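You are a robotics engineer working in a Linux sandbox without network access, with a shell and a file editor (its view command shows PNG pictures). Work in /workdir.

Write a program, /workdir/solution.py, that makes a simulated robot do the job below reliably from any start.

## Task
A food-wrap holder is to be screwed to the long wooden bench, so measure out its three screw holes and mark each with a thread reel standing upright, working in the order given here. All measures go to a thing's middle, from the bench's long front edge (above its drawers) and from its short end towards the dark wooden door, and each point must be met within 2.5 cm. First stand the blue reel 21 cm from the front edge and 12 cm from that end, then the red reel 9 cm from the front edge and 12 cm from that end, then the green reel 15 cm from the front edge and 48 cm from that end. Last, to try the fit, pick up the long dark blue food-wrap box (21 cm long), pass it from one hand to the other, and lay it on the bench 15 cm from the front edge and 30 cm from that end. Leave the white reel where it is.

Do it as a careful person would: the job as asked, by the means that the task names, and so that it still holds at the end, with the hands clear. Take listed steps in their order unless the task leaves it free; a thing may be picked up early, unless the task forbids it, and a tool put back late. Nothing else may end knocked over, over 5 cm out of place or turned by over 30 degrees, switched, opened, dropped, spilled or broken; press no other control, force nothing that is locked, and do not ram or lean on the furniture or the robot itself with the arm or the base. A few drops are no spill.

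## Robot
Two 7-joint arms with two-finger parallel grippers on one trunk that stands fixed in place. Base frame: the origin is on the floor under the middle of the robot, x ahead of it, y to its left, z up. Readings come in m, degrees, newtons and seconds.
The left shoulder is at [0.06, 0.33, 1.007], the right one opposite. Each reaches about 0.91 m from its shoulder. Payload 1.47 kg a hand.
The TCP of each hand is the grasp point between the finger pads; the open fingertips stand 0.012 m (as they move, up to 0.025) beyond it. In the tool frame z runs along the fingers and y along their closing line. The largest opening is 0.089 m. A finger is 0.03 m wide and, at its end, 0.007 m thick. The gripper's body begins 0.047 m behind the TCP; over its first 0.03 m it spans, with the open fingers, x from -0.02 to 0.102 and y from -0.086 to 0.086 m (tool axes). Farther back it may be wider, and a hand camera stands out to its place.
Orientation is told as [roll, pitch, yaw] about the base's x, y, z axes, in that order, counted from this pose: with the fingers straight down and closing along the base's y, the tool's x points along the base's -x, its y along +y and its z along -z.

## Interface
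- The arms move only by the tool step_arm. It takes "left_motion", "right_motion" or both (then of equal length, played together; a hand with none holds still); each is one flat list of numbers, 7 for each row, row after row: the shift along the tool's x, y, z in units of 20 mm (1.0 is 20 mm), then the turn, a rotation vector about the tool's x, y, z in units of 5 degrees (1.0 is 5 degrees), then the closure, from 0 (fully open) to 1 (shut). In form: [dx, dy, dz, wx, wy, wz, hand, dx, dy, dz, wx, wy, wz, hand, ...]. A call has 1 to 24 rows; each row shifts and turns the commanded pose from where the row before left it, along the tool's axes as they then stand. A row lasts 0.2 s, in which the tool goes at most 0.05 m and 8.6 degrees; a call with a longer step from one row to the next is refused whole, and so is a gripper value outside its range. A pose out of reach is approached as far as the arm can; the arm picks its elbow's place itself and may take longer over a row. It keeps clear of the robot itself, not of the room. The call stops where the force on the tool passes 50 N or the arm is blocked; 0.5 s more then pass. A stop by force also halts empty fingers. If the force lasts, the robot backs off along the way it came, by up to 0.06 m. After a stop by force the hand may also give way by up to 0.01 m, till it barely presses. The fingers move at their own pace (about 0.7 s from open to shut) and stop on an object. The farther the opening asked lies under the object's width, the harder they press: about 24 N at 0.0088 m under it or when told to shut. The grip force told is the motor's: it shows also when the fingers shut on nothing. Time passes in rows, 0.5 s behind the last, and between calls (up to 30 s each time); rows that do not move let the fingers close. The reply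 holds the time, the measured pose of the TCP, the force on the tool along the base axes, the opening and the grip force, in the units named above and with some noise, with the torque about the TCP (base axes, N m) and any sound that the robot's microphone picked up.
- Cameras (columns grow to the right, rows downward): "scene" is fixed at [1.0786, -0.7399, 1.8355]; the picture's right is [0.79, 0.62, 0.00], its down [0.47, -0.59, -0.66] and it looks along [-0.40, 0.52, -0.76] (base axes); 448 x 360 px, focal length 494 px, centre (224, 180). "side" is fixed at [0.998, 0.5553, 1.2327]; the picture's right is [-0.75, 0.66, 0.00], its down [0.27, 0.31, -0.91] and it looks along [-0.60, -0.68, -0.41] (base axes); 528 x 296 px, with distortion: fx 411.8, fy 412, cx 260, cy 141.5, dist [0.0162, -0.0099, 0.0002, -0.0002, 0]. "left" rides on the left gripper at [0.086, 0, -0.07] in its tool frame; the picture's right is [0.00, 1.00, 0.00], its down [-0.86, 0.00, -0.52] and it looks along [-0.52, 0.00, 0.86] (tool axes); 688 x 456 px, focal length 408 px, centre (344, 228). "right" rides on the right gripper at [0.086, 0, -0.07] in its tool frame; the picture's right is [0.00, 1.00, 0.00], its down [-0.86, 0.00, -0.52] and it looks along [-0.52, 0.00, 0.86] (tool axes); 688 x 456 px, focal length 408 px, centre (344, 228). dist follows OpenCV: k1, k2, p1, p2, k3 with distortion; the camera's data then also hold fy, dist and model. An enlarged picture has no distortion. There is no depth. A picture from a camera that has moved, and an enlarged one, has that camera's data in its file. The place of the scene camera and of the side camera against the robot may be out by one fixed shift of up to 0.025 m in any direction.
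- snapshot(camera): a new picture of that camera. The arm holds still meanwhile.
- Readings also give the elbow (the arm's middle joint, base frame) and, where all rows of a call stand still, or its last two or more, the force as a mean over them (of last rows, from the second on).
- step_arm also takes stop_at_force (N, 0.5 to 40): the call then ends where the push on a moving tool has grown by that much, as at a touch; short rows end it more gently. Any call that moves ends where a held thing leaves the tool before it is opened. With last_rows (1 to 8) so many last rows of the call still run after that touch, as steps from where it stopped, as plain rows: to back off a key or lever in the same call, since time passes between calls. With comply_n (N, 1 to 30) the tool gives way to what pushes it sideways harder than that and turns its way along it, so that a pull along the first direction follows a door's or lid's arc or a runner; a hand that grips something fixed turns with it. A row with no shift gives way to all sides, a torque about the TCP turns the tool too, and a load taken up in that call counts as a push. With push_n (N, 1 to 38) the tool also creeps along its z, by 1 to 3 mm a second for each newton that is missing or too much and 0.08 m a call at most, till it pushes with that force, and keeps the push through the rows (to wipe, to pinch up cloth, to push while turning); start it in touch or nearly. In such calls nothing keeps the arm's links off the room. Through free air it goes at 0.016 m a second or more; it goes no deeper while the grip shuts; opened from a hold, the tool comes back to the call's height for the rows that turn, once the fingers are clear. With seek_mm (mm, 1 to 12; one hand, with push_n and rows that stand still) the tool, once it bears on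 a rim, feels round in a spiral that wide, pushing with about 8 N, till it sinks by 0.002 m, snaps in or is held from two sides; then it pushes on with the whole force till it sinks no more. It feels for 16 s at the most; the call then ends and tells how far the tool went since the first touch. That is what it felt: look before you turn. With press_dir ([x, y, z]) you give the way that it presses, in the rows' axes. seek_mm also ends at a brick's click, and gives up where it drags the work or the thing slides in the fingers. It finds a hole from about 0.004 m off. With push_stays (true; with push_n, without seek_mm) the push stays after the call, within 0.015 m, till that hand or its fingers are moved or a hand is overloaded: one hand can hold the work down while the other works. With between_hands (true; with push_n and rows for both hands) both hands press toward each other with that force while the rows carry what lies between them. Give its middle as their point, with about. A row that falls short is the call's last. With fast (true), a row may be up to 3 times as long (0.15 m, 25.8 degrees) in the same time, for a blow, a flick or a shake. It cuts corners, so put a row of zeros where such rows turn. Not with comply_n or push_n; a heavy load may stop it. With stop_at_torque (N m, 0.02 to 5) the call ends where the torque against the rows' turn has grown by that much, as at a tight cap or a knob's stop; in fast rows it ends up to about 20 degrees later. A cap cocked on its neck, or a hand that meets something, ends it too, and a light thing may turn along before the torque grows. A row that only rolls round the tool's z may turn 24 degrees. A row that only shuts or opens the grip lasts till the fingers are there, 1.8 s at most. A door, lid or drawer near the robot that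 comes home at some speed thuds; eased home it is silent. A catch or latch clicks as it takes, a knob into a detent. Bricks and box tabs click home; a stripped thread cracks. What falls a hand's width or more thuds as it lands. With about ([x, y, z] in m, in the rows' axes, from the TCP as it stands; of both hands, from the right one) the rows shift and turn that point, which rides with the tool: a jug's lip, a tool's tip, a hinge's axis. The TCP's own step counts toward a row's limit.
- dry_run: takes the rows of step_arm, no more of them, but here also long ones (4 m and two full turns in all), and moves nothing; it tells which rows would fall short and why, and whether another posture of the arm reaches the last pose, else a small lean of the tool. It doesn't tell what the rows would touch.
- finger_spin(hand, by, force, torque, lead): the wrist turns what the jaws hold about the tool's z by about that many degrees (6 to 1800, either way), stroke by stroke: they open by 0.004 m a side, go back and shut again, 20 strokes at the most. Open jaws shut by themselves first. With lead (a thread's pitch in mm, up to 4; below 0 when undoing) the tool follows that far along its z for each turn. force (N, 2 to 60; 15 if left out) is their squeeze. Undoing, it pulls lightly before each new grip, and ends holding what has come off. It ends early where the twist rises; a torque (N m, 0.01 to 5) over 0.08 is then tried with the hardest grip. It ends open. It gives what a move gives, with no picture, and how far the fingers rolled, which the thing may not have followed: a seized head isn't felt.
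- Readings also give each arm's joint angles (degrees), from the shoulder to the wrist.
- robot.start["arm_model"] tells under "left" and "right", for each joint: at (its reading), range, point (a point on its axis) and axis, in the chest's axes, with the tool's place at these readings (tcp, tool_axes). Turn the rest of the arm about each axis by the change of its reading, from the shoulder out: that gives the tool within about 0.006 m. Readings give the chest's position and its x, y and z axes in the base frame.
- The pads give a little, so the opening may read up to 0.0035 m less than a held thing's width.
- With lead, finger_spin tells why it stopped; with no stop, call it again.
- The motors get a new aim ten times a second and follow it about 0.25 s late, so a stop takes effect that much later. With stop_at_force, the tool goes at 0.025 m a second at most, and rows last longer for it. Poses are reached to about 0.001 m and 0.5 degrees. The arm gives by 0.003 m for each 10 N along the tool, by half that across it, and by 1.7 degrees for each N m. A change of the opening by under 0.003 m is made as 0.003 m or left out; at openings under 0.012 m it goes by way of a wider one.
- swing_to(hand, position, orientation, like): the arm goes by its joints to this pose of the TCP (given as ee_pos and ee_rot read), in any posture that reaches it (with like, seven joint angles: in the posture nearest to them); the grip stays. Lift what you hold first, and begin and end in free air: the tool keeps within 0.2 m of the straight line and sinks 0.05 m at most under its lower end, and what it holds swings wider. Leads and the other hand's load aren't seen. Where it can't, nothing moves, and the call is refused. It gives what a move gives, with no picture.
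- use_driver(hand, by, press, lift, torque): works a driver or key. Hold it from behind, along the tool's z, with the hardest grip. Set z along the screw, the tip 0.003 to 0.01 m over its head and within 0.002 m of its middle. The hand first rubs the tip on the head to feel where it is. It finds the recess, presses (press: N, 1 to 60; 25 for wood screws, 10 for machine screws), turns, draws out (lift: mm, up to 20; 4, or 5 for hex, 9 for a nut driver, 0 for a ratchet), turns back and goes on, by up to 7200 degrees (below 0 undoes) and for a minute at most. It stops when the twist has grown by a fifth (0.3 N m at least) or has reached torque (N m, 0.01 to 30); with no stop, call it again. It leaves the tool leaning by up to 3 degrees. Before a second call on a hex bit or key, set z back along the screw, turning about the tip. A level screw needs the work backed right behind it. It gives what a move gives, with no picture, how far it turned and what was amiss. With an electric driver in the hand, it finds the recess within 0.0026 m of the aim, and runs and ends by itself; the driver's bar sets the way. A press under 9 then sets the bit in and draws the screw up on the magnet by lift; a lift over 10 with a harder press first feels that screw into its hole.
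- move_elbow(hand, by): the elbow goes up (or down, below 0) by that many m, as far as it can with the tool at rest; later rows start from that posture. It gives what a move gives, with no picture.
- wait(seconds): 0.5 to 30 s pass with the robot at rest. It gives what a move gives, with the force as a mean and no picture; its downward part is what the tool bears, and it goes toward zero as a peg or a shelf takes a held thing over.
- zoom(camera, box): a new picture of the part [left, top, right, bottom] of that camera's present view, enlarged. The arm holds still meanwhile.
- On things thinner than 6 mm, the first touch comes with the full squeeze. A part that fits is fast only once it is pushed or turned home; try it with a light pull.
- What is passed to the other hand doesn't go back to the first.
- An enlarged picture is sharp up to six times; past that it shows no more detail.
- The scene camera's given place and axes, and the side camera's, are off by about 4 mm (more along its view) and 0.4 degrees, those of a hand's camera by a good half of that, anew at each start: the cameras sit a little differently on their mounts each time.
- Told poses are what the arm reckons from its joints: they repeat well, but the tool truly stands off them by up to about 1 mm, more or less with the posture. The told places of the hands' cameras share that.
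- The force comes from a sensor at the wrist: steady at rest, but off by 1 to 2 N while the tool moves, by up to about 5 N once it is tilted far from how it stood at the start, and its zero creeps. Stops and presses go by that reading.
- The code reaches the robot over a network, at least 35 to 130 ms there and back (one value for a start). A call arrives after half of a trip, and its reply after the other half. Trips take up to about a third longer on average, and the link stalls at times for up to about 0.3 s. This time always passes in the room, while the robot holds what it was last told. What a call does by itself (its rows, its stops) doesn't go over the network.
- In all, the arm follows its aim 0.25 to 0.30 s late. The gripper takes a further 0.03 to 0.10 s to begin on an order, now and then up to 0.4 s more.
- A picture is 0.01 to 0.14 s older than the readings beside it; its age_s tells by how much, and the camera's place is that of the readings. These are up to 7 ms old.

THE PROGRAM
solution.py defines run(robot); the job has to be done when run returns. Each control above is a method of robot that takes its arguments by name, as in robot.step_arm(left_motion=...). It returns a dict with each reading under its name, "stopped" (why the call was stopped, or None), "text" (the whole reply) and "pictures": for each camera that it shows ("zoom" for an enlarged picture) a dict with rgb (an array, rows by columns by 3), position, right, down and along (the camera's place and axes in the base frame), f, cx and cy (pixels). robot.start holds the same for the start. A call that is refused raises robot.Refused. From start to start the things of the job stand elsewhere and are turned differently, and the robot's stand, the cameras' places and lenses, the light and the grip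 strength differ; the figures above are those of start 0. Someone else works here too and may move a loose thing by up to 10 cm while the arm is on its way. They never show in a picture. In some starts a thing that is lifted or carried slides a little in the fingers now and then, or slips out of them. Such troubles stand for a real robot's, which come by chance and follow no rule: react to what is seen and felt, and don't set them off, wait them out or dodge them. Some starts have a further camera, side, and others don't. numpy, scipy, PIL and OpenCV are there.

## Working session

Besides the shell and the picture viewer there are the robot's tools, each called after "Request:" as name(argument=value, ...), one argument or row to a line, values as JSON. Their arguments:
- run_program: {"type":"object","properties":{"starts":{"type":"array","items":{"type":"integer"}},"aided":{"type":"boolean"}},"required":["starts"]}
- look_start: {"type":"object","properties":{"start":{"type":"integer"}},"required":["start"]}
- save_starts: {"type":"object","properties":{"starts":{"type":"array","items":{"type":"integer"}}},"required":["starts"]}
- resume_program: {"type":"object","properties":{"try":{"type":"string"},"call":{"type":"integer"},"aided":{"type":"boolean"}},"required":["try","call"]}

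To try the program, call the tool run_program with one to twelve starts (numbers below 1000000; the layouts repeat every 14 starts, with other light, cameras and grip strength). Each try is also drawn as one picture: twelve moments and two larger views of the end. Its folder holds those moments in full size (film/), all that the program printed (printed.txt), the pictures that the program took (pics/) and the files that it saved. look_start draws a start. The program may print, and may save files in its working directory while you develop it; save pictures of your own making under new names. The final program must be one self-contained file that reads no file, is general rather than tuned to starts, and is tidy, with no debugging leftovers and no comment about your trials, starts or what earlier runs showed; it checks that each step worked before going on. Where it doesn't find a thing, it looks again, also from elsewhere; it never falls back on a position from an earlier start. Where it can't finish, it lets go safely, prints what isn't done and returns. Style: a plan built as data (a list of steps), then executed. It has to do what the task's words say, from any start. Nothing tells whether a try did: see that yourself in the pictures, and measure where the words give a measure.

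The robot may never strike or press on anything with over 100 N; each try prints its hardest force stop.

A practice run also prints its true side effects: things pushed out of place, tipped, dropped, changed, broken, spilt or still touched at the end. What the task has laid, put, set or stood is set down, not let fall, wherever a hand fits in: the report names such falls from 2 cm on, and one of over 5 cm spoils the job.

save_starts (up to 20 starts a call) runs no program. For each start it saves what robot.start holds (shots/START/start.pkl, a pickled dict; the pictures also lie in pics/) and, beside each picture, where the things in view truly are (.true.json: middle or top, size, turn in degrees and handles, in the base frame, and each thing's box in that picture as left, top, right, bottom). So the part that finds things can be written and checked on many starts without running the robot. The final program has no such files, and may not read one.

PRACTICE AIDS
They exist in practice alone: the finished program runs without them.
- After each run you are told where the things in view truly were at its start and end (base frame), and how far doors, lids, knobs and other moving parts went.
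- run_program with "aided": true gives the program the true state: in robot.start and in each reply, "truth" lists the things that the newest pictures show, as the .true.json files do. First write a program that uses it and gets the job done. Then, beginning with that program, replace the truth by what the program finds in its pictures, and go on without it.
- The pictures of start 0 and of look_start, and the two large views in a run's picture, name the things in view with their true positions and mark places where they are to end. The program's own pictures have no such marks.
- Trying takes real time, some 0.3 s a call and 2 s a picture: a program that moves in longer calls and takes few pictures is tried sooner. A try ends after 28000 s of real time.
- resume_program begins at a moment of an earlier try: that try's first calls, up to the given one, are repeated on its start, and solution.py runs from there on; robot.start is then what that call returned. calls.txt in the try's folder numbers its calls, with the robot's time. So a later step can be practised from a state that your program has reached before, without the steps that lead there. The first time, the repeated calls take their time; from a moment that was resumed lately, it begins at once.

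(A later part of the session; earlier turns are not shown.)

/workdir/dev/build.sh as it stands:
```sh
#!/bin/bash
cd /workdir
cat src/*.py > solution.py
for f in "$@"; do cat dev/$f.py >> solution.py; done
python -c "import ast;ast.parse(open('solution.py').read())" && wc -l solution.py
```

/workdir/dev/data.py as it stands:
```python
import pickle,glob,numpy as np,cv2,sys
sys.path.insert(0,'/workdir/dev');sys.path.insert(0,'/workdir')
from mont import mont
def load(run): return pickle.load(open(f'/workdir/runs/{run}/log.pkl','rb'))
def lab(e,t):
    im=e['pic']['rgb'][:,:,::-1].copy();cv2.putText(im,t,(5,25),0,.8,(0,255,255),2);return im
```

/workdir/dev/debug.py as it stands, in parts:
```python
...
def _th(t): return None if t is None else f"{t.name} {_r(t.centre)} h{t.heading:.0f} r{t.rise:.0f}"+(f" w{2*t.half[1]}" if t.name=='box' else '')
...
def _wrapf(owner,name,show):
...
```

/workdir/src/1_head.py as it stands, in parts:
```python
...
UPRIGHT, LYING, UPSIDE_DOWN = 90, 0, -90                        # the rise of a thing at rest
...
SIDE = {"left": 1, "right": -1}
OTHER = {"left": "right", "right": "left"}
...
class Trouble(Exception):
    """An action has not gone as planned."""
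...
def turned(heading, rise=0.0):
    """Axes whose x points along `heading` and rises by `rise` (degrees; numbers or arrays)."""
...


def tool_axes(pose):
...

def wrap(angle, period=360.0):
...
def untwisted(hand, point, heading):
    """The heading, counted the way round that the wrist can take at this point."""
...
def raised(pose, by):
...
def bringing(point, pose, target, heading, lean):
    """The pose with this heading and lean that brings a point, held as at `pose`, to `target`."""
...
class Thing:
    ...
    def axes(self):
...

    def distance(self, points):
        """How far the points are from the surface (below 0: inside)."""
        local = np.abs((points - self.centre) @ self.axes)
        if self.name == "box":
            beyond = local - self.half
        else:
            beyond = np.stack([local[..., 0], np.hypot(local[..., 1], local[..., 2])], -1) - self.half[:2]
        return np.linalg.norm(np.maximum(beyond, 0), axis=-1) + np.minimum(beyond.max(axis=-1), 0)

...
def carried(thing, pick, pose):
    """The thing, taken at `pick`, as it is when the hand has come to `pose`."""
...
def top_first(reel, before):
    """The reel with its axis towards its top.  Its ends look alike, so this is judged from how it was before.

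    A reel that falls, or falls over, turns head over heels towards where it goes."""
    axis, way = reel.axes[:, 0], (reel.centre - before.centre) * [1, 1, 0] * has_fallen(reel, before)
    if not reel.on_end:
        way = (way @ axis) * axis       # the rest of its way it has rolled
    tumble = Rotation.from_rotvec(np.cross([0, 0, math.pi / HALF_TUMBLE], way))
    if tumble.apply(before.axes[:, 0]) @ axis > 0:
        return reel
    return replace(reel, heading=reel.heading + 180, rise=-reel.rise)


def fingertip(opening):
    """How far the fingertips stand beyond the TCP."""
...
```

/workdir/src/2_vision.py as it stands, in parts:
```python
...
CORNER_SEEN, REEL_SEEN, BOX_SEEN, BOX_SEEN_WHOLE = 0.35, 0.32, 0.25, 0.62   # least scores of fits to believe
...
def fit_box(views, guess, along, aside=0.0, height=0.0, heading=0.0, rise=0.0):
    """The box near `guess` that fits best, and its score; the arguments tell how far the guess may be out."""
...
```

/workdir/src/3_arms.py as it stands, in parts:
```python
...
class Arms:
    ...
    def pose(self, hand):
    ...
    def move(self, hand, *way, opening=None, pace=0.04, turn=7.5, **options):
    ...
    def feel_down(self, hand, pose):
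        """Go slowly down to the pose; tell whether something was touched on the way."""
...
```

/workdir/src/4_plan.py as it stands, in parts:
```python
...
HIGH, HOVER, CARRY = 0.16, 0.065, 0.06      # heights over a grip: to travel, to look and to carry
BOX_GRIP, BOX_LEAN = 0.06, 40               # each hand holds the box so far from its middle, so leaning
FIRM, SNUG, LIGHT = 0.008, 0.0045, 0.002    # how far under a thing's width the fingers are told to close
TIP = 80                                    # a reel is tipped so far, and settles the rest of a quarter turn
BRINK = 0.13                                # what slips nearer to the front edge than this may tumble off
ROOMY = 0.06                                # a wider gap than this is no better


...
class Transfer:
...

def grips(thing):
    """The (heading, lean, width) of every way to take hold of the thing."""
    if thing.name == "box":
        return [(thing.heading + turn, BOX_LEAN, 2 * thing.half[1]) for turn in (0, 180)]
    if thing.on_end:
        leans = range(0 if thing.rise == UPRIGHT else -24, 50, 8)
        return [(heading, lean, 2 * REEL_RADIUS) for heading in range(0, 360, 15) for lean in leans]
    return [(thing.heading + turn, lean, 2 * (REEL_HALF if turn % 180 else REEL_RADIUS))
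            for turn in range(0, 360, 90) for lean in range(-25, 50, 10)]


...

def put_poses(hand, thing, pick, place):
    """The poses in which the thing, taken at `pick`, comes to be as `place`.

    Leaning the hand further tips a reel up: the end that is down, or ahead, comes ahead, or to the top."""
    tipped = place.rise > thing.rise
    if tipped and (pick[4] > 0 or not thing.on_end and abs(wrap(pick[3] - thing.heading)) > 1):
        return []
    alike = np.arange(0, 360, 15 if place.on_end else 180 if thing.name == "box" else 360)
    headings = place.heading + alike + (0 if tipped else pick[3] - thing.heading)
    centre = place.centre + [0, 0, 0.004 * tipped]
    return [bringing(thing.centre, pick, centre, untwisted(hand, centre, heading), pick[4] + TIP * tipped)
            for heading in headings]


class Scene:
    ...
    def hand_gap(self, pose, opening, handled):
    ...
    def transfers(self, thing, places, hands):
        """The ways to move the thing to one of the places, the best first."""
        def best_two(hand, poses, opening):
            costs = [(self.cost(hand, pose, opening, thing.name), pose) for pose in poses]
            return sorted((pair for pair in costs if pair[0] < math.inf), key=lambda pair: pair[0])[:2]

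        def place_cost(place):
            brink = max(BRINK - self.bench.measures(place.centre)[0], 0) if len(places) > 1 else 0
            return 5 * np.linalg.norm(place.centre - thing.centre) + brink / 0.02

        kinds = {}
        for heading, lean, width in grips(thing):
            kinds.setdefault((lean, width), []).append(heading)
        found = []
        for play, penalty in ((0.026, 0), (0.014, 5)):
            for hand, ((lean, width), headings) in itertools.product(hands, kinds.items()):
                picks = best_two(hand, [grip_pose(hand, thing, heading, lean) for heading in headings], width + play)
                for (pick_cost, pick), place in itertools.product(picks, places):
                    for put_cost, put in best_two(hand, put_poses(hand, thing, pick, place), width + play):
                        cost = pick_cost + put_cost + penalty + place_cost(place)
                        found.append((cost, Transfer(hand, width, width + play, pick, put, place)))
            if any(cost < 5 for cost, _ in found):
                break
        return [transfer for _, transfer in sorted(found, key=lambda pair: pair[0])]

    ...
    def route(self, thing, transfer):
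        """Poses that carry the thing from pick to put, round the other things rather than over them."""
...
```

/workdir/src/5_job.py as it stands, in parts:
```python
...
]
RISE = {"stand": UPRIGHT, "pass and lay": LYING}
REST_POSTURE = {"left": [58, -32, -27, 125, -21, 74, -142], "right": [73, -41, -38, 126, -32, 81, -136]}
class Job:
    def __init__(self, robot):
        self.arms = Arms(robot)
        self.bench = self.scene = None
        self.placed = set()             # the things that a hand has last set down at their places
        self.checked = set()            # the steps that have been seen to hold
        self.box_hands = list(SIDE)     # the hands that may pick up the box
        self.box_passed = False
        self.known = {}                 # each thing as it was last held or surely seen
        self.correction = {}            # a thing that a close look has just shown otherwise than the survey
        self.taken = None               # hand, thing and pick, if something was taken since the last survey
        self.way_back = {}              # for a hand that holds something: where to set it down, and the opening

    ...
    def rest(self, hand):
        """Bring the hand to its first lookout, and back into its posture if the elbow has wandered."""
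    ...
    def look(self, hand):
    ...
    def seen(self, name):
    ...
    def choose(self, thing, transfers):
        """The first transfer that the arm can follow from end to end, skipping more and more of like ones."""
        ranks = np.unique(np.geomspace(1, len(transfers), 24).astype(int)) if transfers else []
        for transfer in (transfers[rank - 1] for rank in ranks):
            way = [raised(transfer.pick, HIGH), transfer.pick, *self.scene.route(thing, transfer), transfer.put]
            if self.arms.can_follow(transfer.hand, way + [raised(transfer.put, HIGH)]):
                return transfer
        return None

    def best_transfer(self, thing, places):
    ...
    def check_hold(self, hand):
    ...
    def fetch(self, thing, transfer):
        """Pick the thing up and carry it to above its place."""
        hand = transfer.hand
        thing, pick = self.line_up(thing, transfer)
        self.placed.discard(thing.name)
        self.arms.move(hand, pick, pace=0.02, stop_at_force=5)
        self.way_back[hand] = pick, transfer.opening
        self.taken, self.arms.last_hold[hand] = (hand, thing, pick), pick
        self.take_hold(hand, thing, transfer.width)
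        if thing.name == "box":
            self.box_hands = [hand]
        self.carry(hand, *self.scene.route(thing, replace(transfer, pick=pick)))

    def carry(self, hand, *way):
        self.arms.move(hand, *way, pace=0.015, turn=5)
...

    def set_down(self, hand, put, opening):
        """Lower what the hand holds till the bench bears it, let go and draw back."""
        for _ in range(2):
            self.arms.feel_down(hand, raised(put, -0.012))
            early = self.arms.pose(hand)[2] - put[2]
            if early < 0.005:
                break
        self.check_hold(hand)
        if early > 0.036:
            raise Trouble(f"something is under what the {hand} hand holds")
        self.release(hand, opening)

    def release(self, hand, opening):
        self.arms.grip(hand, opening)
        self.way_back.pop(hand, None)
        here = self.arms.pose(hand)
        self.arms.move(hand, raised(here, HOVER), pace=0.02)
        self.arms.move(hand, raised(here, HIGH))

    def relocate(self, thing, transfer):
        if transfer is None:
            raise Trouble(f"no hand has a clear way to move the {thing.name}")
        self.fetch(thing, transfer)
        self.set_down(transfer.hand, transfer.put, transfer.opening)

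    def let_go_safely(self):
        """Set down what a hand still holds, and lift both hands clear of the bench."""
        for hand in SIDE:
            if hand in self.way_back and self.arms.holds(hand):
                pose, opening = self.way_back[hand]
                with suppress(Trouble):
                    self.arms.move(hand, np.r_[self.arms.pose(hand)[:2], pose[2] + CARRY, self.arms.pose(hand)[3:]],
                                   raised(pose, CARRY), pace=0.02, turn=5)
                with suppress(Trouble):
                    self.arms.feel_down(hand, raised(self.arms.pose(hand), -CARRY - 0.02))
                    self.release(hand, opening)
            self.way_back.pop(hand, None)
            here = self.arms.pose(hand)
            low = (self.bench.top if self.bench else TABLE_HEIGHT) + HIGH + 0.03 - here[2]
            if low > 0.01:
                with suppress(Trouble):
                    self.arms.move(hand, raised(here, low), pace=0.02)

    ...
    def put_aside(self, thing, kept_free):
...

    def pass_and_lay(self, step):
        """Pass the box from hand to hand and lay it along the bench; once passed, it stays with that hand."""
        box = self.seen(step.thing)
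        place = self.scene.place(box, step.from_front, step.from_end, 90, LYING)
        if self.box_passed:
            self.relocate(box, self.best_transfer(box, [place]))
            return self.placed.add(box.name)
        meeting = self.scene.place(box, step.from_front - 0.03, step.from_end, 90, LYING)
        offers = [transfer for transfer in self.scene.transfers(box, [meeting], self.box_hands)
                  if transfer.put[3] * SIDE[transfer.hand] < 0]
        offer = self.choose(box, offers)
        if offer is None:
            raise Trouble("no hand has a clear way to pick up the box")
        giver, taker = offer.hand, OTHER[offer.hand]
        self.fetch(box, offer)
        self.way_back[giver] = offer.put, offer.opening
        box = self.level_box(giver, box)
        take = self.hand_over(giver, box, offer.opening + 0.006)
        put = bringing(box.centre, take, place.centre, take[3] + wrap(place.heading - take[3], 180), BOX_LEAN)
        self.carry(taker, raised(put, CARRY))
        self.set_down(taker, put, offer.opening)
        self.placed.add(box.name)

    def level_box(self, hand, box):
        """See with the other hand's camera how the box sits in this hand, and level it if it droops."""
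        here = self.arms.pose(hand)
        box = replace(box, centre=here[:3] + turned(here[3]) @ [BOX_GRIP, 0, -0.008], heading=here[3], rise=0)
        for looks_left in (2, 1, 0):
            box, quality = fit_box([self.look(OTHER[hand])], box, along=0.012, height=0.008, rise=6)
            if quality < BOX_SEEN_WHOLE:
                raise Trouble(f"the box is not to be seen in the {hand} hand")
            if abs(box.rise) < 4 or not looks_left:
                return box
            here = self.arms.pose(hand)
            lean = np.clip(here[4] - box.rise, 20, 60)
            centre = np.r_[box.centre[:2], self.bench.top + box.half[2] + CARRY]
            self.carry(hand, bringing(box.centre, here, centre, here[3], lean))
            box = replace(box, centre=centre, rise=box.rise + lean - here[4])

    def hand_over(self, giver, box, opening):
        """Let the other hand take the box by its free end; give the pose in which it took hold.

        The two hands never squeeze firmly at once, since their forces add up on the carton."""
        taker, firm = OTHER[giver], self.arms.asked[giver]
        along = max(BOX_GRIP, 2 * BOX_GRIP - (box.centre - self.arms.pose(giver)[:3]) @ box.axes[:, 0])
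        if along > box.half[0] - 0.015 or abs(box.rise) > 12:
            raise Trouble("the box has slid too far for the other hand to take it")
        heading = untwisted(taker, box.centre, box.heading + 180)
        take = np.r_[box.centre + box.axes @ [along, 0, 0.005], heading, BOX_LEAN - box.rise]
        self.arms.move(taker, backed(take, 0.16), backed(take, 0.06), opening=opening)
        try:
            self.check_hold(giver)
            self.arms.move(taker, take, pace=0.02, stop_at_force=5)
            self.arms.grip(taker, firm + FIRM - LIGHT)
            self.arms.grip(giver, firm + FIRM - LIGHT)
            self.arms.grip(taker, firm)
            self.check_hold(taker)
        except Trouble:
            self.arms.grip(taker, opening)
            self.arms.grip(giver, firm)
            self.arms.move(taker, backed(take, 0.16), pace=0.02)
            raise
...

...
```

```bash
cd /workdir && cat src/2_vision.py
```

```text
# ---------------------------------------------------------------- pictures

CORNER_SEEN, REEL_SEEN, BOX_SEEN, BOX_SEEN_WHOLE = 0.35, 0.32, 0.25, 0.62   # least scores of fits to believe
TABLE_HEIGHT = 0.8          # a first guess; the top is then felt for


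def ramp(value, middle, width):
    return np.clip((value - middle) / width, -1, 1).astype(np.float32)


class View:
    """A picture of a hand camera, and what its pixels speak for (+1) or against (-1)."""

    def __init__(self, picture, tcp, axes, opening):
        self.eye = np.asarray(picture["position"], float)
        self.axes = np.array([picture["right"], picture["down"], picture["along"]], float).T
        self.focal = float(picture["f"])
        self.middle = np.array([picture["cx"], picture["cy"]], float) - 0.5
        red, green, blue = cv2.split(np.log(cv2.GaussianBlur(picture["rgb"].astype(np.float32), (0, 0), 0.8) + 8))
        self.tints = np.dstack([red - green, blue - green, green])
        self.clear = np.ones(green.shape, np.float32)
        for block in finger_blocks(opening):
            self.blank(self.clear, tcp + grid(*block) @ axes.T, margin=5)
        self.edges = self.edge_directions()
        self.evidence = {}

    def pixels(self, points):
        local = (points - self.eye) @ self.axes
        return self.middle + self.focal * local[..., :2] / np.maximum(local[..., 2:], 1e-3)

    def sample(self, image, points):
        """The image's values at a table of points in space; 0 outside the picture."""
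        where = np.clip(self.pixels(points), -99, 9999).astype(np.float32)
        return cv2.remap(image, where, None, cv2.INTER_LINEAR)

    def blank(self, image, points, margin):
        """Zero the image over the outline of the points."""
        hull = cv2.convexHull(np.clip(self.pixels(points), -9999, 9999).round().astype(np.int32))
        cv2.fillConvexPoly(image, hull, 0)
        cv2.polylines(image, [hull], True, 0, 2 * margin)

    def forget(self, thing):
        """Let the pixels of a known thing speak for nothing else."""
        for name, image in self.evidence.items():
            if thing.name == "box" or name == "bare wood":
                self.blank(image, thing.corners(margin=0.006), margin=1)

    def edge_directions(self):
        """Per pixel the edge's normal as a doubled angle, of a length from 0 (flat) to 1."""
        smooth = cv2.GaussianBlur(self.tints * np.float32([1, 1, 0.4]), (0, 0), 1.0)
        down, right = np.gradient(smooth, axis=(0, 1))
        xx, yy, xy = (right * right).sum(2), (down * down).sum(2), (right * down).sum(2)
        return np.dstack([xx - yy, 2 * xy]) * (self.clear / (xx + yy + 0.014 ** 2))[..., None]

    def outline(self, points, tangents):
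        """How well edges run through the points along the tangents, from -1 to 1."""
        run = self.pixels(points + 1e-3 * tangents) - self.pixels(points)
        twice = 2 * np.arctan2(run[..., 1], run[..., 0])
        edges = self.sample(self.edges, points)
        return -(edges[..., 0] * np.cos(twice) + edges[..., 1] * np.sin(twice))

    def read_colours(self, bench):
        """Tell the things' colours apart, with the bare wood of the bench as the reference."""
        spots = bench.point(*grid(np.arange(0.02, 0.32, 0.006), np.arange(0.02, 1.0, 0.006)).T)[None]
        tints = self.sample(self.tints, spots)[self.sample(self.clear, spots) > 0.99]
        wood = tints[tints[:, 0] - tints[:, 1] > 0.15]
        if len(wood) < 20:
            wood = self.tints[self.clear > 0]
        red, blue, light = np.moveaxis(self.tints - np.median(wood, axis=0), 2, 0)
        blueness, dark = blue - 0.4 * red, ramp(-light, 0.1, 0.15)
        redness = red + 0.5 * blue
        colours = {
            "box": ramp(blueness, 0.38, 0.25),
            "blue reel": np.minimum(ramp(blueness, 0.47, 0.15), dark),
            "red reel": np.minimum(ramp(redness, 0.27, 0.15), dark),
            "green reel": ramp(-redness, 0.16, 0.1),
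            "bare wood": np.minimum(ramp(-np.abs(blueness), -0.17, 0.05), ramp(-np.abs(red), -0.2, 0.05)),
        }
        self.evidence = {name: image * self.clear for name, image in colours.items()}
        return self


def climb(score, start, spread, rounds=12, trials=96):
    """Cross-entropy search near `start` for the parameters with the best score."""
    random = np.random.default_rng(0)
    mean, scatter = np.array(start, float), np.diag(np.square(spread))
    for _ in range(rounds):
        tried = random.multivariate_normal(mean, scatter, trials)
        tried[0] = mean
        best = tried[np.argsort(-score(tried))[:trials // 8]]
        scatter = 0.3 * scatter + 0.7 * (best - mean).T @ (best - mean) / len(best)
        mean = best.mean(axis=0)
    return mean, float(score(mean[None])[0])


def sight_corner(view):
    """The corner that two long edges make round a plain surface: (eye, score, point on the ray, heading)."""
    def best_corner(middle, heading, cell, span):
        front, end, gap = round(0.26 / cell), round(0.18 / cell), round(0.012 / cell)
        count = 2 * round(span / cell) + 1
        us, vs = np.arange(count + end) * cell - span, np.arange(count + front) * cell - span
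        frame = Bench(middle, heading)
        points = frame.point(us[:, None], vs[None, :])
        seen = view.sample(view.clear, points)
        along_front = view.outline(points, turned(heading)[:, 1])
        along_end = view.outline(points, turned(heading)[:, 0])

        def mean(values, rows, columns):
            def total(image):
                sums = cv2.integral(np.float64(image))
                part = [sums[i:i + count, j:j + count] for i in rows for j in columns]
                return part[0] - part[1] - part[2] + part[3]
            size = (rows[1] - rows[0]) * (columns[1] - columns[0])
            return total(values) / np.maximum(total(seen), 0.6 * size)

        front_edge, end_edge = mean(along_front, (0, 1), (gap, front)), mean(along_end, (gap, end), (0, 1))
        plain = 1 - mean(np.abs(along_front), (gap, end // 2), (gap, front // 2))
        score = np.sqrt(np.maximum(front_edge, 0) * np.maximum(end_edge, 0)) * plain ** 2
        i, j = np.unravel_index(score.argmax(), score.shape)
        return score[i, j], frame.point(us[i], vs[j]), heading

    below = np.r_[view.eye[:2], TABLE_HEIGHT]
    _, corner, heading = max((best_corner(below, h, 0.003, 0.33) for h in np.arange(-15, 15.1, 1.5)),
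                             key=lambda found: found[0])
    return (view.eye, *max((best_corner(corner, heading + h, 0.0007, 0.007) for h in np.arange(-1.6, 1.61, 0.2)),
                           key=lambda found: found[0]))


def find_bench(sights):
    """The bench and the point it is seen from, if two sights of its corner meet at a table's height."""
    for pair in itertools.combinations([sight for sight in sights if sight[1] > CORNER_SEEN], 2):
        (eye_a, _, corner_a, heading_a), (eye_b, _, corner_b, heading_b) = pair
        rays = np.array([corner_a - eye_a, eye_b - corner_b]).T
        lengths = np.linalg.lstsq(rays, eye_b - eye_a, rcond=None)[0]
        on_a, on_b = eye_a + lengths[0] * rays[:, 0], eye_b - lengths[1] * rays[:, 1]
        meet = np.linalg.norm(on_a - on_b) < 0.005 and abs(heading_a - heading_b) < 1.5
        if meet and abs(on_a[2] - TABLE_HEIGHT) < 0.12:
            return Bench((on_a + on_b) / 2, (heading_a + heading_b) / 2), (eye_a + eye_b) / 2
    return None, None


def reel_scores(view, name, centres, axes):
    """For each supposed reel, how well its thread's colour and its near flange's rim are borne out."""
    sight = view.eye - centres
    sight /= np.linalg.norm(sight, axis=1, keepdims=True)
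    axes = axes * np.where((sight * axes).sum(1, keepdims=True) < 0, -1, 1)
    end_on = (sight * axes).sum(1, keepdims=True)
    side_on = np.sqrt(np.maximum(1 - end_on ** 2, 1e-6))
    facing = ((sight - end_on * axes) / side_on)[:, None]
    centres, axes = centres[:, None], axes[:, None]
    across = np.cross(axes, facing)

    even = np.arange(0.05, 1, 0.1)
    aside, along = grid(THREAD_RADIUS * (2 * even - 1), even).T
    out = np.sqrt(THREAD_RADIUS ** 2 - aside ** 2)
    overhang = np.sqrt(REEL_RADIUS ** 2 - aside ** 2) - out
    shown = np.maximum(2 * THREAD_HALF - overhang * end_on / side_on, 0)
    points = centres + aside[:, None] * across + out[:, None] * facing + (along * shown - THREAD_HALF)[..., None] * axes
    weight = shown / (2 * THREAD_HALF) * side_on * np.minimum(side_on / 0.55, 1) ** 2     # colour fades at a graze
    thread = (view.sample(view.evidence[name], points) * weight).mean(1)

    angles = np.linspace(0, 2 * np.pi, 40, endpoint=False)[:, None]
    spokes = np.cos(angles) * facing + np.sin(angles) * across
    rim = view.outline(centres + REEL_HALF * axes + REEL_RADIUS * spokes, np.cross(axes, spokes))
    return thread + 0.7 * rim.mean(1) * end_on[:, 0]


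def lone_patch(view, name, spots):
    """For each spot, how much of the reel's colour is on it and not round about it."""
    angles = np.linspace(0, 2 * np.pi, 16, endpoint=False)[:, None]
    ring = np.cos(angles) * view.axes[:, 0] + np.sin(angles) * view.axes[:, 1]
    colour = np.maximum(view.evidence[name], 0)
    within, around = (view.sample(colour, spots[:, None] + radius * ring).mean(1) for radius in (0.007, 0.032))
    return within - 1.5 * around


def share_of_views(views, spots):
    """How many views' worth of sight there is of each spot; at least one."""
    return np.maximum(sum(view.sample(view.clear, spots[:, None])[:, 0] for view in views), 1)


def fit_reel(views, bench, guess, spread):
    """The reel near `guess` that fits best, standing or lying as the guess does, and its score."""
    height = bench.top + (REEL_HALF if guess.on_end else REEL_RADIUS)

    def score(tried):
        centres = np.c_[tried[:, :2], np.full(len(tried), height)]
        axes = turned(tried[:, 2], guess.rise)[..., 0]
        return sum(reel_scores(view, guess.name, centres, axes) for view in views)

    start = [*guess.centre[:2], guess.heading]
    (x, y, heading), quality = climb(score, start, [spread, spread, 0 if guess.on_end else 15])
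    reel = replace(guess, centre=np.array([x, y, height]), heading=heading)
    return reel, quality / share_of_views(views, reel.centre[None])[0]


def fit_any_reel(views, bench, name, near):
    """The reel near a point, whether it stands or lies, and its score."""
    guesses = [Thing(name, near, 0, UPRIGHT)] + [Thing(name, near, heading, LYING) for heading in (0, 45, 90, 135)]
    return max((fit_reel(views, bench, guess, 0.006) for guess in guesses), key=lambda fit: fit[1])


def find_reel(views, bench, name):
    """The best of the likeliest places for a reel of that colour, and its score."""
    spots = bench.point(*grid(np.arange(0.01, 0.42, 0.005), np.arange(0.01, 0.95, 0.005)).T, 0.018)
    patches = sum(lone_patch(view, name, spots) for view in views) / share_of_views(views, spots)
    fits = [(None, 0.0)]
    enough = max(0.08, 0.4 * patches.max())
    while patches.max() > enough and len(fits) <= 4:
        near, patch = spots[patches.argmax()], patches.max()
        reel, quality = fit_any_reel(views, bench, name, near)
        fits.append((reel, min(quality, 2 * patch)))
        patches[np.linalg.norm(spots - near, axis=1) < 0.03] = -1
    return max(fits, key=lambda fit: fit[1])


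def box_scores(view, centres, axes, half, pitch):
    """For each supposed box, the blue within its outline less the wood, as a share of one long face."""
    total = 0
    for normal in range(3):
        counts = [1 if k == normal else math.ceil(2 * half[k] / pitch) for k in range(3)]
        face = grid(*[((np.arange(n) + 0.5) / n * 2 - 1) * h for n, h in zip(counts, half)])
        outward = axes[..., normal] * np.sign(((view.eye - centres) * axes[..., normal]).sum(1, keepdims=True))
        points = (centres + half[normal] * outward)[:, None] + face @ axes.transpose(0, 2, 1)
        sight = view.eye - points
        range_ = np.linalg.norm(sight, axis=2)
        seen = np.maximum((sight * outward[:, None]).sum(2), 0) / range_ ** 3
        total += (view.sample(view.evidence["box"], points) * seen).mean(1) * np.prod(half) / half[normal]
    return total * np.sum((view.eye - centres.mean(axis=0)) ** 2) / (half[0] * half[1])


def fit_box(views, guess, along, aside=0.0, height=0.0, heading=0.0, rise=0.0):
    """The box near `guess` that fits best, and its score; the arguments tell how far the guess may be out."""
    level = turned(guess.heading)

    def score(tried):
        centres = guess.centre + tried[:, :3] @ level.T
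        axes = turned(guess.heading + tried[:, 3], guess.rise + tried[:, 4])
        fit = np.mean([box_scores(view, centres, axes, guess.half, 0.004) for view in views], axis=0)
        return fit - 2 * np.abs(tried[:, 0])        # where neither end is in sight, the guess stands

    best, quality = climb(score, np.zeros(5), [along, aside, height, heading, rise], rounds=16)
    return replace(guess, centre=guess.centre + level @ best[:3], heading=guess.heading + best[3],
                   rise=guess.rise + best[4]), quality


def find_box(views, bench):
    half = BOX_HALVES[0]
    tried = grid(np.arange(0.0, 0.42, 0.02), np.arange(0.04, 1.1, 0.02), np.arange(0, 180, 15))
    centres, axes = bench.point(tried[:, 0], tried[:, 1], half[2]), turned(tried[:, 2])
    best = np.sum([box_scores(view, centres, axes, half, 0.018) for view in views], axis=0).argmax()
    guesses = [Thing("box", np.r_[centres[best, :2], bench.top + half[2]], tried[best, 2], LYING, half)
               for half in BOX_HALVES]
    return max((fit_box(views, guess, along=0.015, aside=0.008, heading=6) for guess in guesses),
               key=lambda fit: fit[1])


def find_clutter(views, bench):
    """Points that fill whatever stands where no view shows bare wood, the white reel included."""
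    us, vs = np.arange(0.03, 0.50, 0.006), np.arange(0.03, 1.0, 0.006)
    solid, points = np.ones((len(us), len(vs)), bool), []
    for height in np.arange(0.02, 0.13, 0.02):
        spots = bench.point(us[:, None], vs[None, :], height)
        wood = np.array([view.sample(view.evidence["bare wood"], spots) for view in views])
        solid = binary_opening(solid & (wood.max(axis=0) < 0.1) & (wood.min(axis=0) < -0.5), np.ones((2, 2)))
        points += [spots[solid], spots[solid] + [0, 0, 0.02]]
    return np.concatenate(points)


def recognise(views, bench, known):
    """The known things, and those others of the plan that the views show well enough."""
    things = {}
    for name in sorted((step.thing for step in PLAN), key=lambda name: name != "box"):
        if name in known:
            thing, quality = known[name], 1
        else:
            thing, quality = find_box(views, bench) if name == "box" else find_reel(views, bench, name)
        if quality > (BOX_SEEN if name == "box" else REEL_SEEN):
            things[name] = thing
            for view in views:
                view.forget(thing)
    return things


def look_closely(view, bench, thing):
    """The thing as a view from just above it shows it, or None if it is not there."""
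    if thing.name == "box":
        seen, quality = fit_box([view], thing, along=0.008, aside=0.006, heading=4)
        return seen if quality > BOX_SEEN_WHOLE else None
    seen, quality = fit_any_reel([view], bench, thing.name, thing.centre)
    return seen if quality > REEL_SEEN else None
```

```bash
cd /workdir && ls; ls tries 2>/dev/null | tail -30; ls -d */016* 2>/dev/null
```

```text
dev
pics
runs
shots
solution.py
src
start0
runs/016_start20
runs/016_start21
runs/016_start22
runs/016_start23
runs/016_start24
runs/016_start25
runs/016_start26
runs/016_start27
runs/016_start28
runs/016_start29
```

```bash
cd /workdir && ls dev; cat dev/debug.py; cat dev/t_plan.py; cat dev/probe_box.py
```

```text
a.png
aided1.py
base.py
build.sh
data.py
debug.py
final_v1.py
kin.py
m_left.png
m_right.png
m_scene.png
m_side.png
mont.py
probe_box.py
probe_dry.py
probe_slip.py
probe_state.py
probe_zoom.py
stats.py
t1.py
t2.py
t_clutter.py
t_corner.py
t_ends.py
t_geo.py
t_held.py
t_hoverbox.py
t_lying.py
t_plan.py
t_slips.py
t_things.py
vis.py


# ======================= development logging (not part of the final program)
import pickle as _pk, time as _t, sys as _sys
_f=open('dbg.txt','w');_LOG=[];_TR={}
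def _d(*a): print(*a,file=_f,flush=True)
def _r(x,n=3): return np.round(np.array(x,float),n).tolist()
def _th(t): return None if t is None else f"{t.name} {_r(t.centre)} h{t.heading:.0f} r{t.rise:.0f}"+(f" w{2*t.half[1]}" if t.name=='box' else '')
_call=Arms.call
def _call2(self,control,**k):
    try: r=_call(self,control,**k)
    except Trouble as e: _d('   REFUSED',e);raise
    for t in r.get('truth') or []:
        if 'centre' in t and ('reel' in t['name'] or 'box' in t['name']):
            o=_TR.get(t['name'])
            if not o or np.linalg.norm(np.subtract(o['centre'],t['centre']))>.004 or o['tilt']!=t['tilt']: _d('        truth',t['name'],t['centre'],t['yaw'],t['tilt']);_TR[t['name']]=t
    if control=='snapshot':
        f=_sys._getframe(2);tag=f.f_code.co_name
        while tag in('look','<listcomp>'): f=f.f_back;tag=f.f_code.co_name
        h=k['camera'];_LOG.append(dict(tag=tag,cam=h,pic=r['pictures'][h],truth=r.get('truth'),state={a:b for a,b in self.state.items() if a not in('pictures','truth','arm_model')}))
        _d('   pic',len(_LOG)-1,h,tag)
    elif control=='dry_run': _d('   dry',r['text'][:150])
    else:
        h=k.get('hand') or ('left' if 'left_motion' in k else 'right');old=self.state;self.state=r
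        _d(f"{r['clock']:6.1f}",control[:5],h[0],_r(self.pose(h)[:3]),_r(self.pose(h)[3:],0),'op',r[h+'_opening'],r[h+'_finger_force'],'F',r[h+'_contact_force'],'q',[int(x) for x in r[h+'_joint angles']],(r['stopped'] or '')[:75],[(a,b) for a,b in r.items() if 'sound' in a or 'hear' in a or 'reach' in a] or '')
        self.state=old
    return r
Arms.call=_call2
def _wrapf(owner,name,show):
    fn=owner[name] if isinstance(owner,dict) else getattr(owner,name)
    def w(*a,**k):
        t=_t.process_time();r=fn(*a,**k);_d('  >',name,show(a,r),f'({_t.process_time()-t:.1f}s)');return r
    owner.__setitem__(name,w) if isinstance(owner,dict) else setattr(owner,name,w)
_g=globals()
_wrapf(_g,'find_reel',lambda a,r:f"{a[2]}: {_th(r[0])} q{r[1]:.2f}")
_wrapf(_g,'find_box',lambda a,r:f"{_th(r[0])} q{r[1]:.2f}")
_wrapf(_g,'look_closely',lambda a,r:_th(r))
_wrapf(_g,'sight_corner',lambda a,r:f"q{r[1]:.2f} {_r(r[2])} {r[3]:.1f}")
_wrapf(Job,'measure_bench',lambda a,r:f"{_r(a[0].bench.corner,4)} {a[0].bench.heading:.1f}")
_wrapf(Job,'level_box',lambda a,r:_th(r))
_wrapf(Scene,'transfers',lambda a,r:len(r))
_wrapf(Job,'choose',lambda a,r:r and f"{r.hand} {r.opening:.3f} {_r(r.pick)} {_r(r.put)}")
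_lg=Job.let_go_safely
def _lg2(self): _d('!!! TROUBLE',_sys.exc_info()[1]);_lg(self)
Job.let_go_safely=_lg2
_run=run
def run(robot):
    try: _run(robot)
    finally: _pk.dump(_LOG,open('log.pkl','wb'))
from vis import *
exec(open('/workdir/src/4_plan.py').read())
np.set_printoptions(precision=3,suppress=True,linewidth=170)
def show(tag,S,th,places,hands=('left','right')):
    t=time.time();T=S.transfers(th,places,hands);t1=time.time()-t
    if not T: print(tag,'NONE',round(t1,1));return
    x=T[0];t=time.time();w=S.route(th,x);t2=time.time()-t
    print(tag,len(T),x.hand,round(x.opening,3),x.pick,x.put,'gap %.3f %.3f'%(S.hand_gap(x.pick,x.opening,th.name),S.hand_gap(x.put,x.opening,th.name)),'%.1f %.1f'%(t1,t2),[S.bench.measures(p[:3]).round(2).tolist() for p in w[1:-2]])
for run in ['005_start0','005_start3','005_start7','005_start10','005_start11']:
    L=load(run);B=truebench(L);print(run)
    idx=[i for i,e in enumerate(L) if e['tag']=='survey' and e['cam']=='left'];done=set()
    for i in idx:
        vs=[mkview(x).read_colours(B) for x in L[i:i+2]]
        th=recognise(vs,B,{});S=Scene(B,th,find_clutter(vs,B))
        for p in PLAN:
            if p.thing not in th: continue
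            t=th[p.thing]
            if t.name!='box' and not t.upright:
                if p.thing not in done: done.add(p.thing);print('  lying',t.centre,round(t.heading));show('  right '+p.thing,S,t,S.spare_places(t,True))
                continue
            if np.linalg.norm(B.measures(t.centre)-[p.from_front,p.from_end])>.02:
                show('  '+p.thing,S,t,[S.place(t,p.from_front-.03*(t.name=='box'),p.from_end,90,t.name!='box')]);break


def run(robot):
    job=Job(robot);job.measure_bench();job.survey();step=PLAN[3]
    def do(step):
        for k in range(6):
            if job.holds(step): break
            job.attempt(job.stand if step.action=='stand' else job.pass_and_lay,step);job.survey()
        print(step.thing,job.holds(step),k,job.box_hands,job.box_passed)
    for s in PLAN[:3]: do(s)
    job.box_hands=['right'];b=job.seen('box')
    job.attempt(job.relocate,b,job.best_transfer(b,[job.scene.place(b,.15,.33,h,0) for h in (20,-30)]));job.survey()
    job.box_hands=['left'];do(step)
    b=job.seen('box');job.attempt(job.relocate,b,job.best_transfer(b,[job.scene.place(b,.13,.27,h,0) for h in (65,115)]));job.survey()
    do(step)
    _pk.dump(_LOG,open('log.pkl','wb'))
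```

```bash
cd /workdir && ls runs/016_start21 runs/016_start25; for s in 21 25 23; do echo == $s; cat runs/016_start$s/printed.txt; done; sed -n 1,400p runs/016_start21/calls.txt | cut -c1-170 | tail -90
```

```text
runs/016_start21:
calls.txt
film
film.png
pics
printed.txt
solution.py

runs/016_start25:
calls.txt
film
film.png
pics
printed.txt
solution.py
== 21
Trouble: stopped in row 12 (left hand): the held thing left the tool.
Trouble: stopped in row 14 (right hand): the held thing left the tool.
Trouble: the red reel is not as it seemed from afar.
Trouble: stopped in row 15 (left hand): the held thing left the tool.
Trouble: the box is not as it seemed from afar.
Trouble: something is under what the left hand holds.
Done: stand the blue reel, 21 cm from the front edge and 12 cm from the end.
Done: stand the red reel, 9 cm from the front edge and 12 cm from the end.
Done: stand the green reel, 15 cm from the front edge and 48 cm from the end.
Done: pass and lay the box, 15 cm from the front edge and 30 cm from the end.
== 25
Trouble: stopped in row 7 (left hand): the held thing left the tool.
Trouble: stopped in row 23 (left hand): the held thing left the tool.
Trouble: stopped in row 4 (right hand): the force on the tool changed by as much as was asked.
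Trouble: stopped in row 4 (right hand): the force on the tool changed by as much as was asked.
Trouble: stopped in row 4 (right hand): the force on the tool changed by as much as was asked.
Trouble: stopped in row 4 (right hand): the force on the tool changed by as much as was asked.
Done: stand the blue reel, 21 cm from the front edge and 12 cm from the end.
Done: stand the red reel, 9 cm from the front edge and 12 cm from the end.
Done: stand the green reel, 15 cm from the front edge and 48 cm from the end.
Done: pass and lay the box, 15 cm from the front edge and 30 cm from the end.
== 23
Trouble: stopped in row 11 (right hand): the held thing left the tool.
Trouble: stopped in row 16 (right hand): the held thing left the tool.
Done: stand the blue reel, 21 cm from the front edge and 12 cm from the end.
Done: stand the red reel, 9 cm from the front edge and 12 cm from the end.
Done: stand the green reel, 15 cm from the front edge and 48 cm from the end.
Done: pass and lay the box, 15 cm from the front edge and 30 cm from the end.
135 259.7 s step_arm
136 260.8 s step_arm
137 260.9 s snapshot
138 261.9 s step_arm
139 262.1 s snapshot
140 263.1 s step_arm
141 266.4 s step_arm
142 267.8 s step_arm
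143 271.6 s step_arm
144 275.9 s step_arm
145 276.9 s step_arm
146 278.4 s step_arm
147 279.7 s step_arm
148 284.9 s step_arm
149 285.1 s snapshot
150 285.2 s snapshot
151 287.6 s dry_run
152 293.1 s step_arm
153 293.2 s snapshot
154 294.2 s step_arm
155 297.5 s step_arm
156 298.8 s step_arm
157 303.8 s step_arm
158 308.1 s step_arm
159 309.4 s step_arm
160 310.8 s step_arm
161 312.1 s step_arm
162 315.9 s step_arm
163 316.0 s snapshot
164 316.2 s snapshot
165 318.3 s dry_run
166 323.8 s step_arm
167 325.7 s step_arm
168 325.8 s snapshot
169 326.9 s step_arm
170 327.0 s snapshot
171 328.9 s step_arm
172 334.4 s step_arm
173 335.5 s step_arm
174 335.6 s snapshot
175 335.7 s snapshot
176 337.8 s dry_run
177 343.3 s step_arm
178 345.2 s step_arm
179 345.3 s snapshot
180 346.5 s step_arm
181 349.8 s step_arm
182 351.6 s step_arm
183 352.7 s step_arm
184 357.4 s step_arm
185 358.6 s step_arm
186 360.9 s step_arm
187 365.4 s step_arm
188 365.5 s snapshot
189 370.2 s step_arm
190 373.2 s step_arm
191 375.0 s step_arm
192 376.5 s step_arm
193 377.7 s step_arm
194 379.0 s step_arm
195 381.0 s step_arm
196 382.7 s step_arm
197 384.4 s step_arm
198 385.7 s step_arm
199 387.6 s step_arm
200 389.5 s step_arm
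201 390.8 s step_arm
202 392.3 s step_arm
203 393.6 s step_arm
204 397.0 s step_arm
205 398.5 s step_arm
206 399.6 s step_arm
207 407.5 s swing_to
208 407.6 s snapshot
209 407.8 s snapshot
210 410.1 s dry_run
211 414.5 s step_arm
212 414.6 s snapshot
213 416.0 s step_arm
214 419.2 s step_arm
215 421.1 s step_arm
216 422.1 s step_arm
217 425.4 s step_arm
218 429.7 s step_arm
219 431.0 s step_arm
220 432.5 s step_arm
221 433.7 s step_arm
222 437.4 s step_arm
223 437.5 s snapshot
224 437.7 s snapshot
```

```bash
cd /workdir && cat dev/vis.py; ls runs | sed 's/_start.*//' | uniq -c; ls shots
```

```text
import sys;sys.path.insert(0,'/workdir/dev')
from data import *
import time
exec(open('/workdir/src/1_head.py').read());exec(open('/workdir/src/2_vision.py').read())
def mkview(e):
    s=e['state'];h=e['cam']
    R=Rotation.from_euler('xyz',s[h+'_ee_rot'],degrees=True).as_matrix()*[-1,1,-1]
    return View(e['pic'],np.array(s[h+'_ee_pos']),R,s[h+'_opening'])
def truebench(L):
    for e in L:
        for t in e['truth'] or []:
            if 'strip' in t['name']: return Bench(np.array([t['top'][0]-.127,t['top'][1]+.95,.8]),0.)
NM={'blue thread reel':'blue reel','red thread reel':'red reel','green thread reel':'green reel','white thread reel':'white reel','food wrap box':'box'}
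def truths(*es):
    return {NM[t['name']]:t for e in es for t in e['truth'] or [] if t['name'] in NM}
import json
def picviews(run):
    out=[]
    for f in sorted(glob.glob(f'/workdir/runs/{run}/pics/*.json'),key=lambda f:int(f.split('/')[-1].split('_')[0])):
        if f.endswith('true.json') or '/000_' in f or not ('left' in f or 'right' in f): continue
        p=json.load(open(f));p['rgb']=cv2.imread(f[:-4]+'png')[...,::-1].copy();out.append(p)
    return out
def pview(p,opening=0):
    C=np.array([p['right'],p['down'],p['along']]).T;c=np.array([[0,1,0],[-.857,0,-.515],[-.515,0,.857]]).T
    R=C@c.T;return View(p,np.array(p['position'])-R@[.086,0,-.07],R,opening)
      1 002
      1 003
      1 004
     12 005
      1 006
      2 007
     10 008
      1 009
      8 010
      1 011
      8 012
      2 013
      8 014
      4 015
     10 016
      2 017
      1 018
      1 019
      1 020
      1 021
0
1
10
11
12
13
14
15
16
17
18
19
2
3
4
5
6
7
8
9
```

```bash
cd /workdir && python - <<'EOF'
import re
def sub(path, old, new):
    s=open(path).read(); assert s.count(old)==1,(path,old[:50],s.count(old)); open(path,'w').write(s.replace(old,new))

H='src/1_head.py'
sub(H,'''    def distance(self, points):
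''','''    def facing(self, direction):
        """The same thing, its axis reversed if that points against the direction."""
        return self if self.axes[:, 0] @ direction > 0 else replace(self, heading=self.heading + 180, rise=-self.rise)

    def distance(self, points):
''')
sub(H,'''    if tumble.apply(before.axes[:, 0]) @ axis > 0:
        return reel
    return replace(reel, heading=reel.heading + 180, rise=-reel.rise)
''','''    return reel.facing(tumble.apply(before.axes[:, 0]))
''')

P='src/4_plan.py'
s=open(P).read()
a=s.index('def grips(thing):');b=s.index('def put_poses(')
s=s[:a]+'''def box_grip(hand, box, heading, back, lean):
    return np.r_[box.centre + turned(heading) @ [-back, 0, 0.008], untwisted(hand, box.centre, heading), lean]


def reel_grip(hand, reel, heading, lean):
    along = tool_axes([0, 0, 0, heading, lean])[:, 2]
    height = 0.005 - fingertip(2 * REEL_RADIUS) * along[2] + 0.015 * math.hypot(*along[:2])   # tips just clear
    over_middle = height - (REEL_HALF if reel.on_end else REEL_RADIUS)
    return np.r_[reel.centre + along * over_middle / along[2], untwisted(hand, reel.centre, heading), lean]


def grips(hand, thing):
    """Every kind of grip on the thing: its width between the fingers, and the poses for it from all sides."""
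    if thing.name == "box":
        return [(2 * thing.half[1], [box_grip(hand, thing, thing.heading + turn, back, lean) for turn in (0, 180)])
                for back, lean in BOX_GRIPS]
    if thing.on_end:
        return [(2 * REEL_RADIUS, [reel_grip(hand, thing, heading, lean) for heading in range(0, 360, 15)])
                for lean in range(0 if thing.rise == UPRIGHT else -24, 50, 8)]
    return [(2 * half, [reel_grip(hand, thing, thing.heading + turn, lean) for turn in turns])
            for half, turns in ((REEL_RADIUS, (0, 180)), (REEL_HALF, (90, 270))) for lean in range(-25, 50, 10)]


'''+s[b:]
open(P,'w').write(s)
sub(P,'''BOX_GRIP, BOX_LEAN = 0.06, 40               # each hand holds the box so far from its middle, so leaning
''','''BOX_GRIP, BOX_LEAN = 0.06, 40               # to pass the box, each hand holds it so far from its middle, so leaning
BOX_GRIPS = [(BOX_GRIP, BOX_LEAN), (0.075, BOX_LEAN), (0.0, 10), (0.07, 10)]
''')
sub(P,'''ROOMY = 0.06                                # a wider gap than this is no better
''','''TIGHT, ROOMY = 0.008, 0.06                  # a gap that a finger may not get through, and one that is ample
''')
s=open(P).read()
a=s.index('        kinds = {}\n');b=s.index('            if any(cost < 5')
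s=s[:a]+'''        kinds = [(hand, width, poses) for hand in hands for width, poses in grips(hand, thing)]
        found = []
        for play, penalty in ((0.026, 0), (0.014, 5)):
            for hand, width, poses in kinds:
                for (pick_cost, pick), place in itertools.product(best_two(hand, poses, width + play), places):
                    lever = math.dist(pick[:2], thing.centre[:2])
                    for put_cost, put in best_two(hand, put_poses(hand, thing, pick, place), width + play):
                        cost = pick_cost + put_cost + penalty + place_cost(place) + (lever / 0.07) ** 2
                        found.append((cost, Transfer(hand, width, width + play, pick, put, place)))
'''+s[b:]
open(P,'w').write(s)

J='src/5_job.py'
sub(J,'''        self.way_back = {}              # for''','''        self.snags = []                 # the picks on the way to which a hand has met something
        self.way_back = {}              # for''')
sub(J,'''        """The first transfer that the arm can follow from end to end, skipping more and more of like ones."""
''','''        """The first transfer that the arm can follow from end to end, skipping more and more of like ones."""
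        transfers = [transfer for transfer in transfers
                     if not any(np.all(np.abs(transfer.pick - snag) < SAME_PICK) for snag in self.snags)]
''')
sub(J,'''RISE = {"stand"''','''SAME_PICK = np.array([0.008, 0.008, 0.008, 10, 5])
RISE = {"stand"''')
sub(J,'''        """Pick the thing up and carry it to above its place."""
''','''        """Pick the thing up and carry it to above its place; give the thing as it should then be."""
''')
sub(J,'''        self.arms.move(hand, pick, pace=0.02, stop_at_force=5)
        self.way_back[hand] = pick''','''        try:
            self.arms.move(hand, pick, pace=0.02, stop_at_force=5)
        except Trouble:
            self.snags.append(transfer.pick)
            raise
        self.way_back[hand] = pick''')
sub(J,'''        self.carry(hand, *self.scene.route(thing, replace(transfer, pick=pick)))
''','''        self.carry(hand, *self.scene.route(thing, replace(transfer, pick=pick)))
        return carried(thing, pick, self.arms.pose(hand))
''')
s=open(J).read()
a=s.index('    def set_down(');b=s.index('    def release(')
s=s[:a]+'''    def lower(self, hand, put):
        """Lower what the hand holds till something bears it; tell how far above `put` that was."""
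        for _ in range(2):
            self.arms.feel_down(hand, raised(put, -0.012))
            early = self.arms.pose(hand)[2] - put[2]
            if early < 0.005:
                break
        self.check_hold(hand)
        return early

'''+s[b:]
a=s.index('    def relocate(');b=s.index('    def let_go_safely(')
s=s[:a]+'''    def relocate(self, thing, transfer):
        if transfer is None:
            raise Trouble(f"no hand has a clear way to move the {thing.name}")
        hand, held = transfer.hand, self.fetch(thing, transfer)
        if thing.name == "box":
            return self.lay_box(hand, held, transfer.place, transfer.opening)
        if self.lower(hand, transfer.put) > 0.036:
            raise Trouble(f"something is under the {thing.name}")
        self.release(hand, transfer.opening)

'''+s[b:]
a=s.index('    def pass_and_lay(');b=s.index('    def hand_over(')
s=s[:a]+'''    def pass_and_lay(self, step):
        """Pass the box from hand to hand and lay it along the bench; once passed, it stays with that hand."""
        box = self.seen(step.thing)
        place = self.scene.place(box, step.from_front, step.from_end, 90, LYING)
        if self.box_passed:
            self.relocate(box, self.best_transfer(box, [place]))
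            return self.placed.add(box.name)
        meeting = self.scene.place(box, step.from_front - 0.03, step.from_end, 90, LYING)
        offers = [offer for offer in self.scene.transfers(box, [meeting], self.box_hands)
                  if offer.pick[4] == BOX_LEAN and offer.put[3] * SIDE[offer.hand] < 0
                  and self.scene.hand_gap(offer.pick, offer.opening, box.name) > TIGHT]
        offer = self.choose(box, offers)
        if offer is None:
            return self.put_aside(box, kept_free=box)
        giver, taker = offer.hand, OTHER[offer.hand]
        box = self.fetch(box, offer)
        self.way_back[giver] = offer.put, offer.opening
        box = self.level_box(giver, box)
        self.hand_over(giver, box, offer.opening + 0.006)
        self.rest(giver)
        self.lay_box(taker, box, place, offer.opening)
        self.placed.add(box.name)

    def see_held(self, hand, box):
        """The box in this hand, pointing away from it, as the other hand's camera shows it; or None."""
        guess = box.facing(turned(self.arms.pose(hand)[3])[:, 0])
        box, quality = fit_box([self.look(OTHER[hand])], guess, along=0.012, height=0.008, rise=6)
        return box if quality > BOX_SEEN_WHOLE else None

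    def level_box(self, hand, box):
        """Level the held box if it droops; give it as it is then seen."""
        for looks_left in (2, 1, 0):
            box, here = self.see_held(hand, box), self.arms.pose(hand)
            if box is None:
                raise Trouble(f"the box is not to be seen in the {hand} hand")
            if abs(box.rise) < 4 or not looks_left:
                return box
            centre = np.r_[box.centre[:2], self.bench.top + box.half[2] + CARRY]
            self.carry(hand, bringing(box.centre, here, centre, here[3], np.clip(here[4] - box.rise, 20, 60)))
            box = carried(box, here, self.arms.pose(hand))

    def lay_box(self, hand, box, place, opening):
        """Lay the held box flat at the place.  If it touches early it has slid, and is lifted and looked at anew."""
        for _ in range(3):
            here = self.arms.pose(hand)
            box = self.see_held(hand, box) or box.facing(turned(here[3])[:, 0])
            heading, lean = here[3] + wrap(place.heading - here[3], 180), min(here[4] - box.rise, 58)
            put = bringing(box.centre, here, place.centre, heading, lean)
            self.way_back[hand] = put, opening
            self.carry(hand, raised(put, CARRY))
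            if self.lower(hand, put) < 0.012:
                return self.release(hand, opening)
            self.carry(hand, raised(put, CARRY))
            box = carried(box, here, self.arms.pose(hand))
        raise Trouble("the box does not come to lie flat")

'''+s[b:]
open(J,'w').write(s)
sub(J,'''        """Let the other hand take the box by its free end; give the pose in which it took hold.
''','''        """Let the other hand take the box by its free end.
''')
sub(J,'''        self.check_hold(taker)
        return take
''','''        self.check_hold(taker)
''')
EOF
cat >> dev/debug.py <<'EOF'
_wrapf(Job,'lower',lambda a,r:round(r,4))
_wrapf(Job,'see_held',lambda a,r:f"guess {_th(a[2])} -> {_th(r)}")
_wrapf(_g,'fit_box',lambda a,r:f"q{r[1]:.2f}")
EOF
dev/build.sh debug; awk 'length>120' src/*.py
```

```text
1211 solution.py
```

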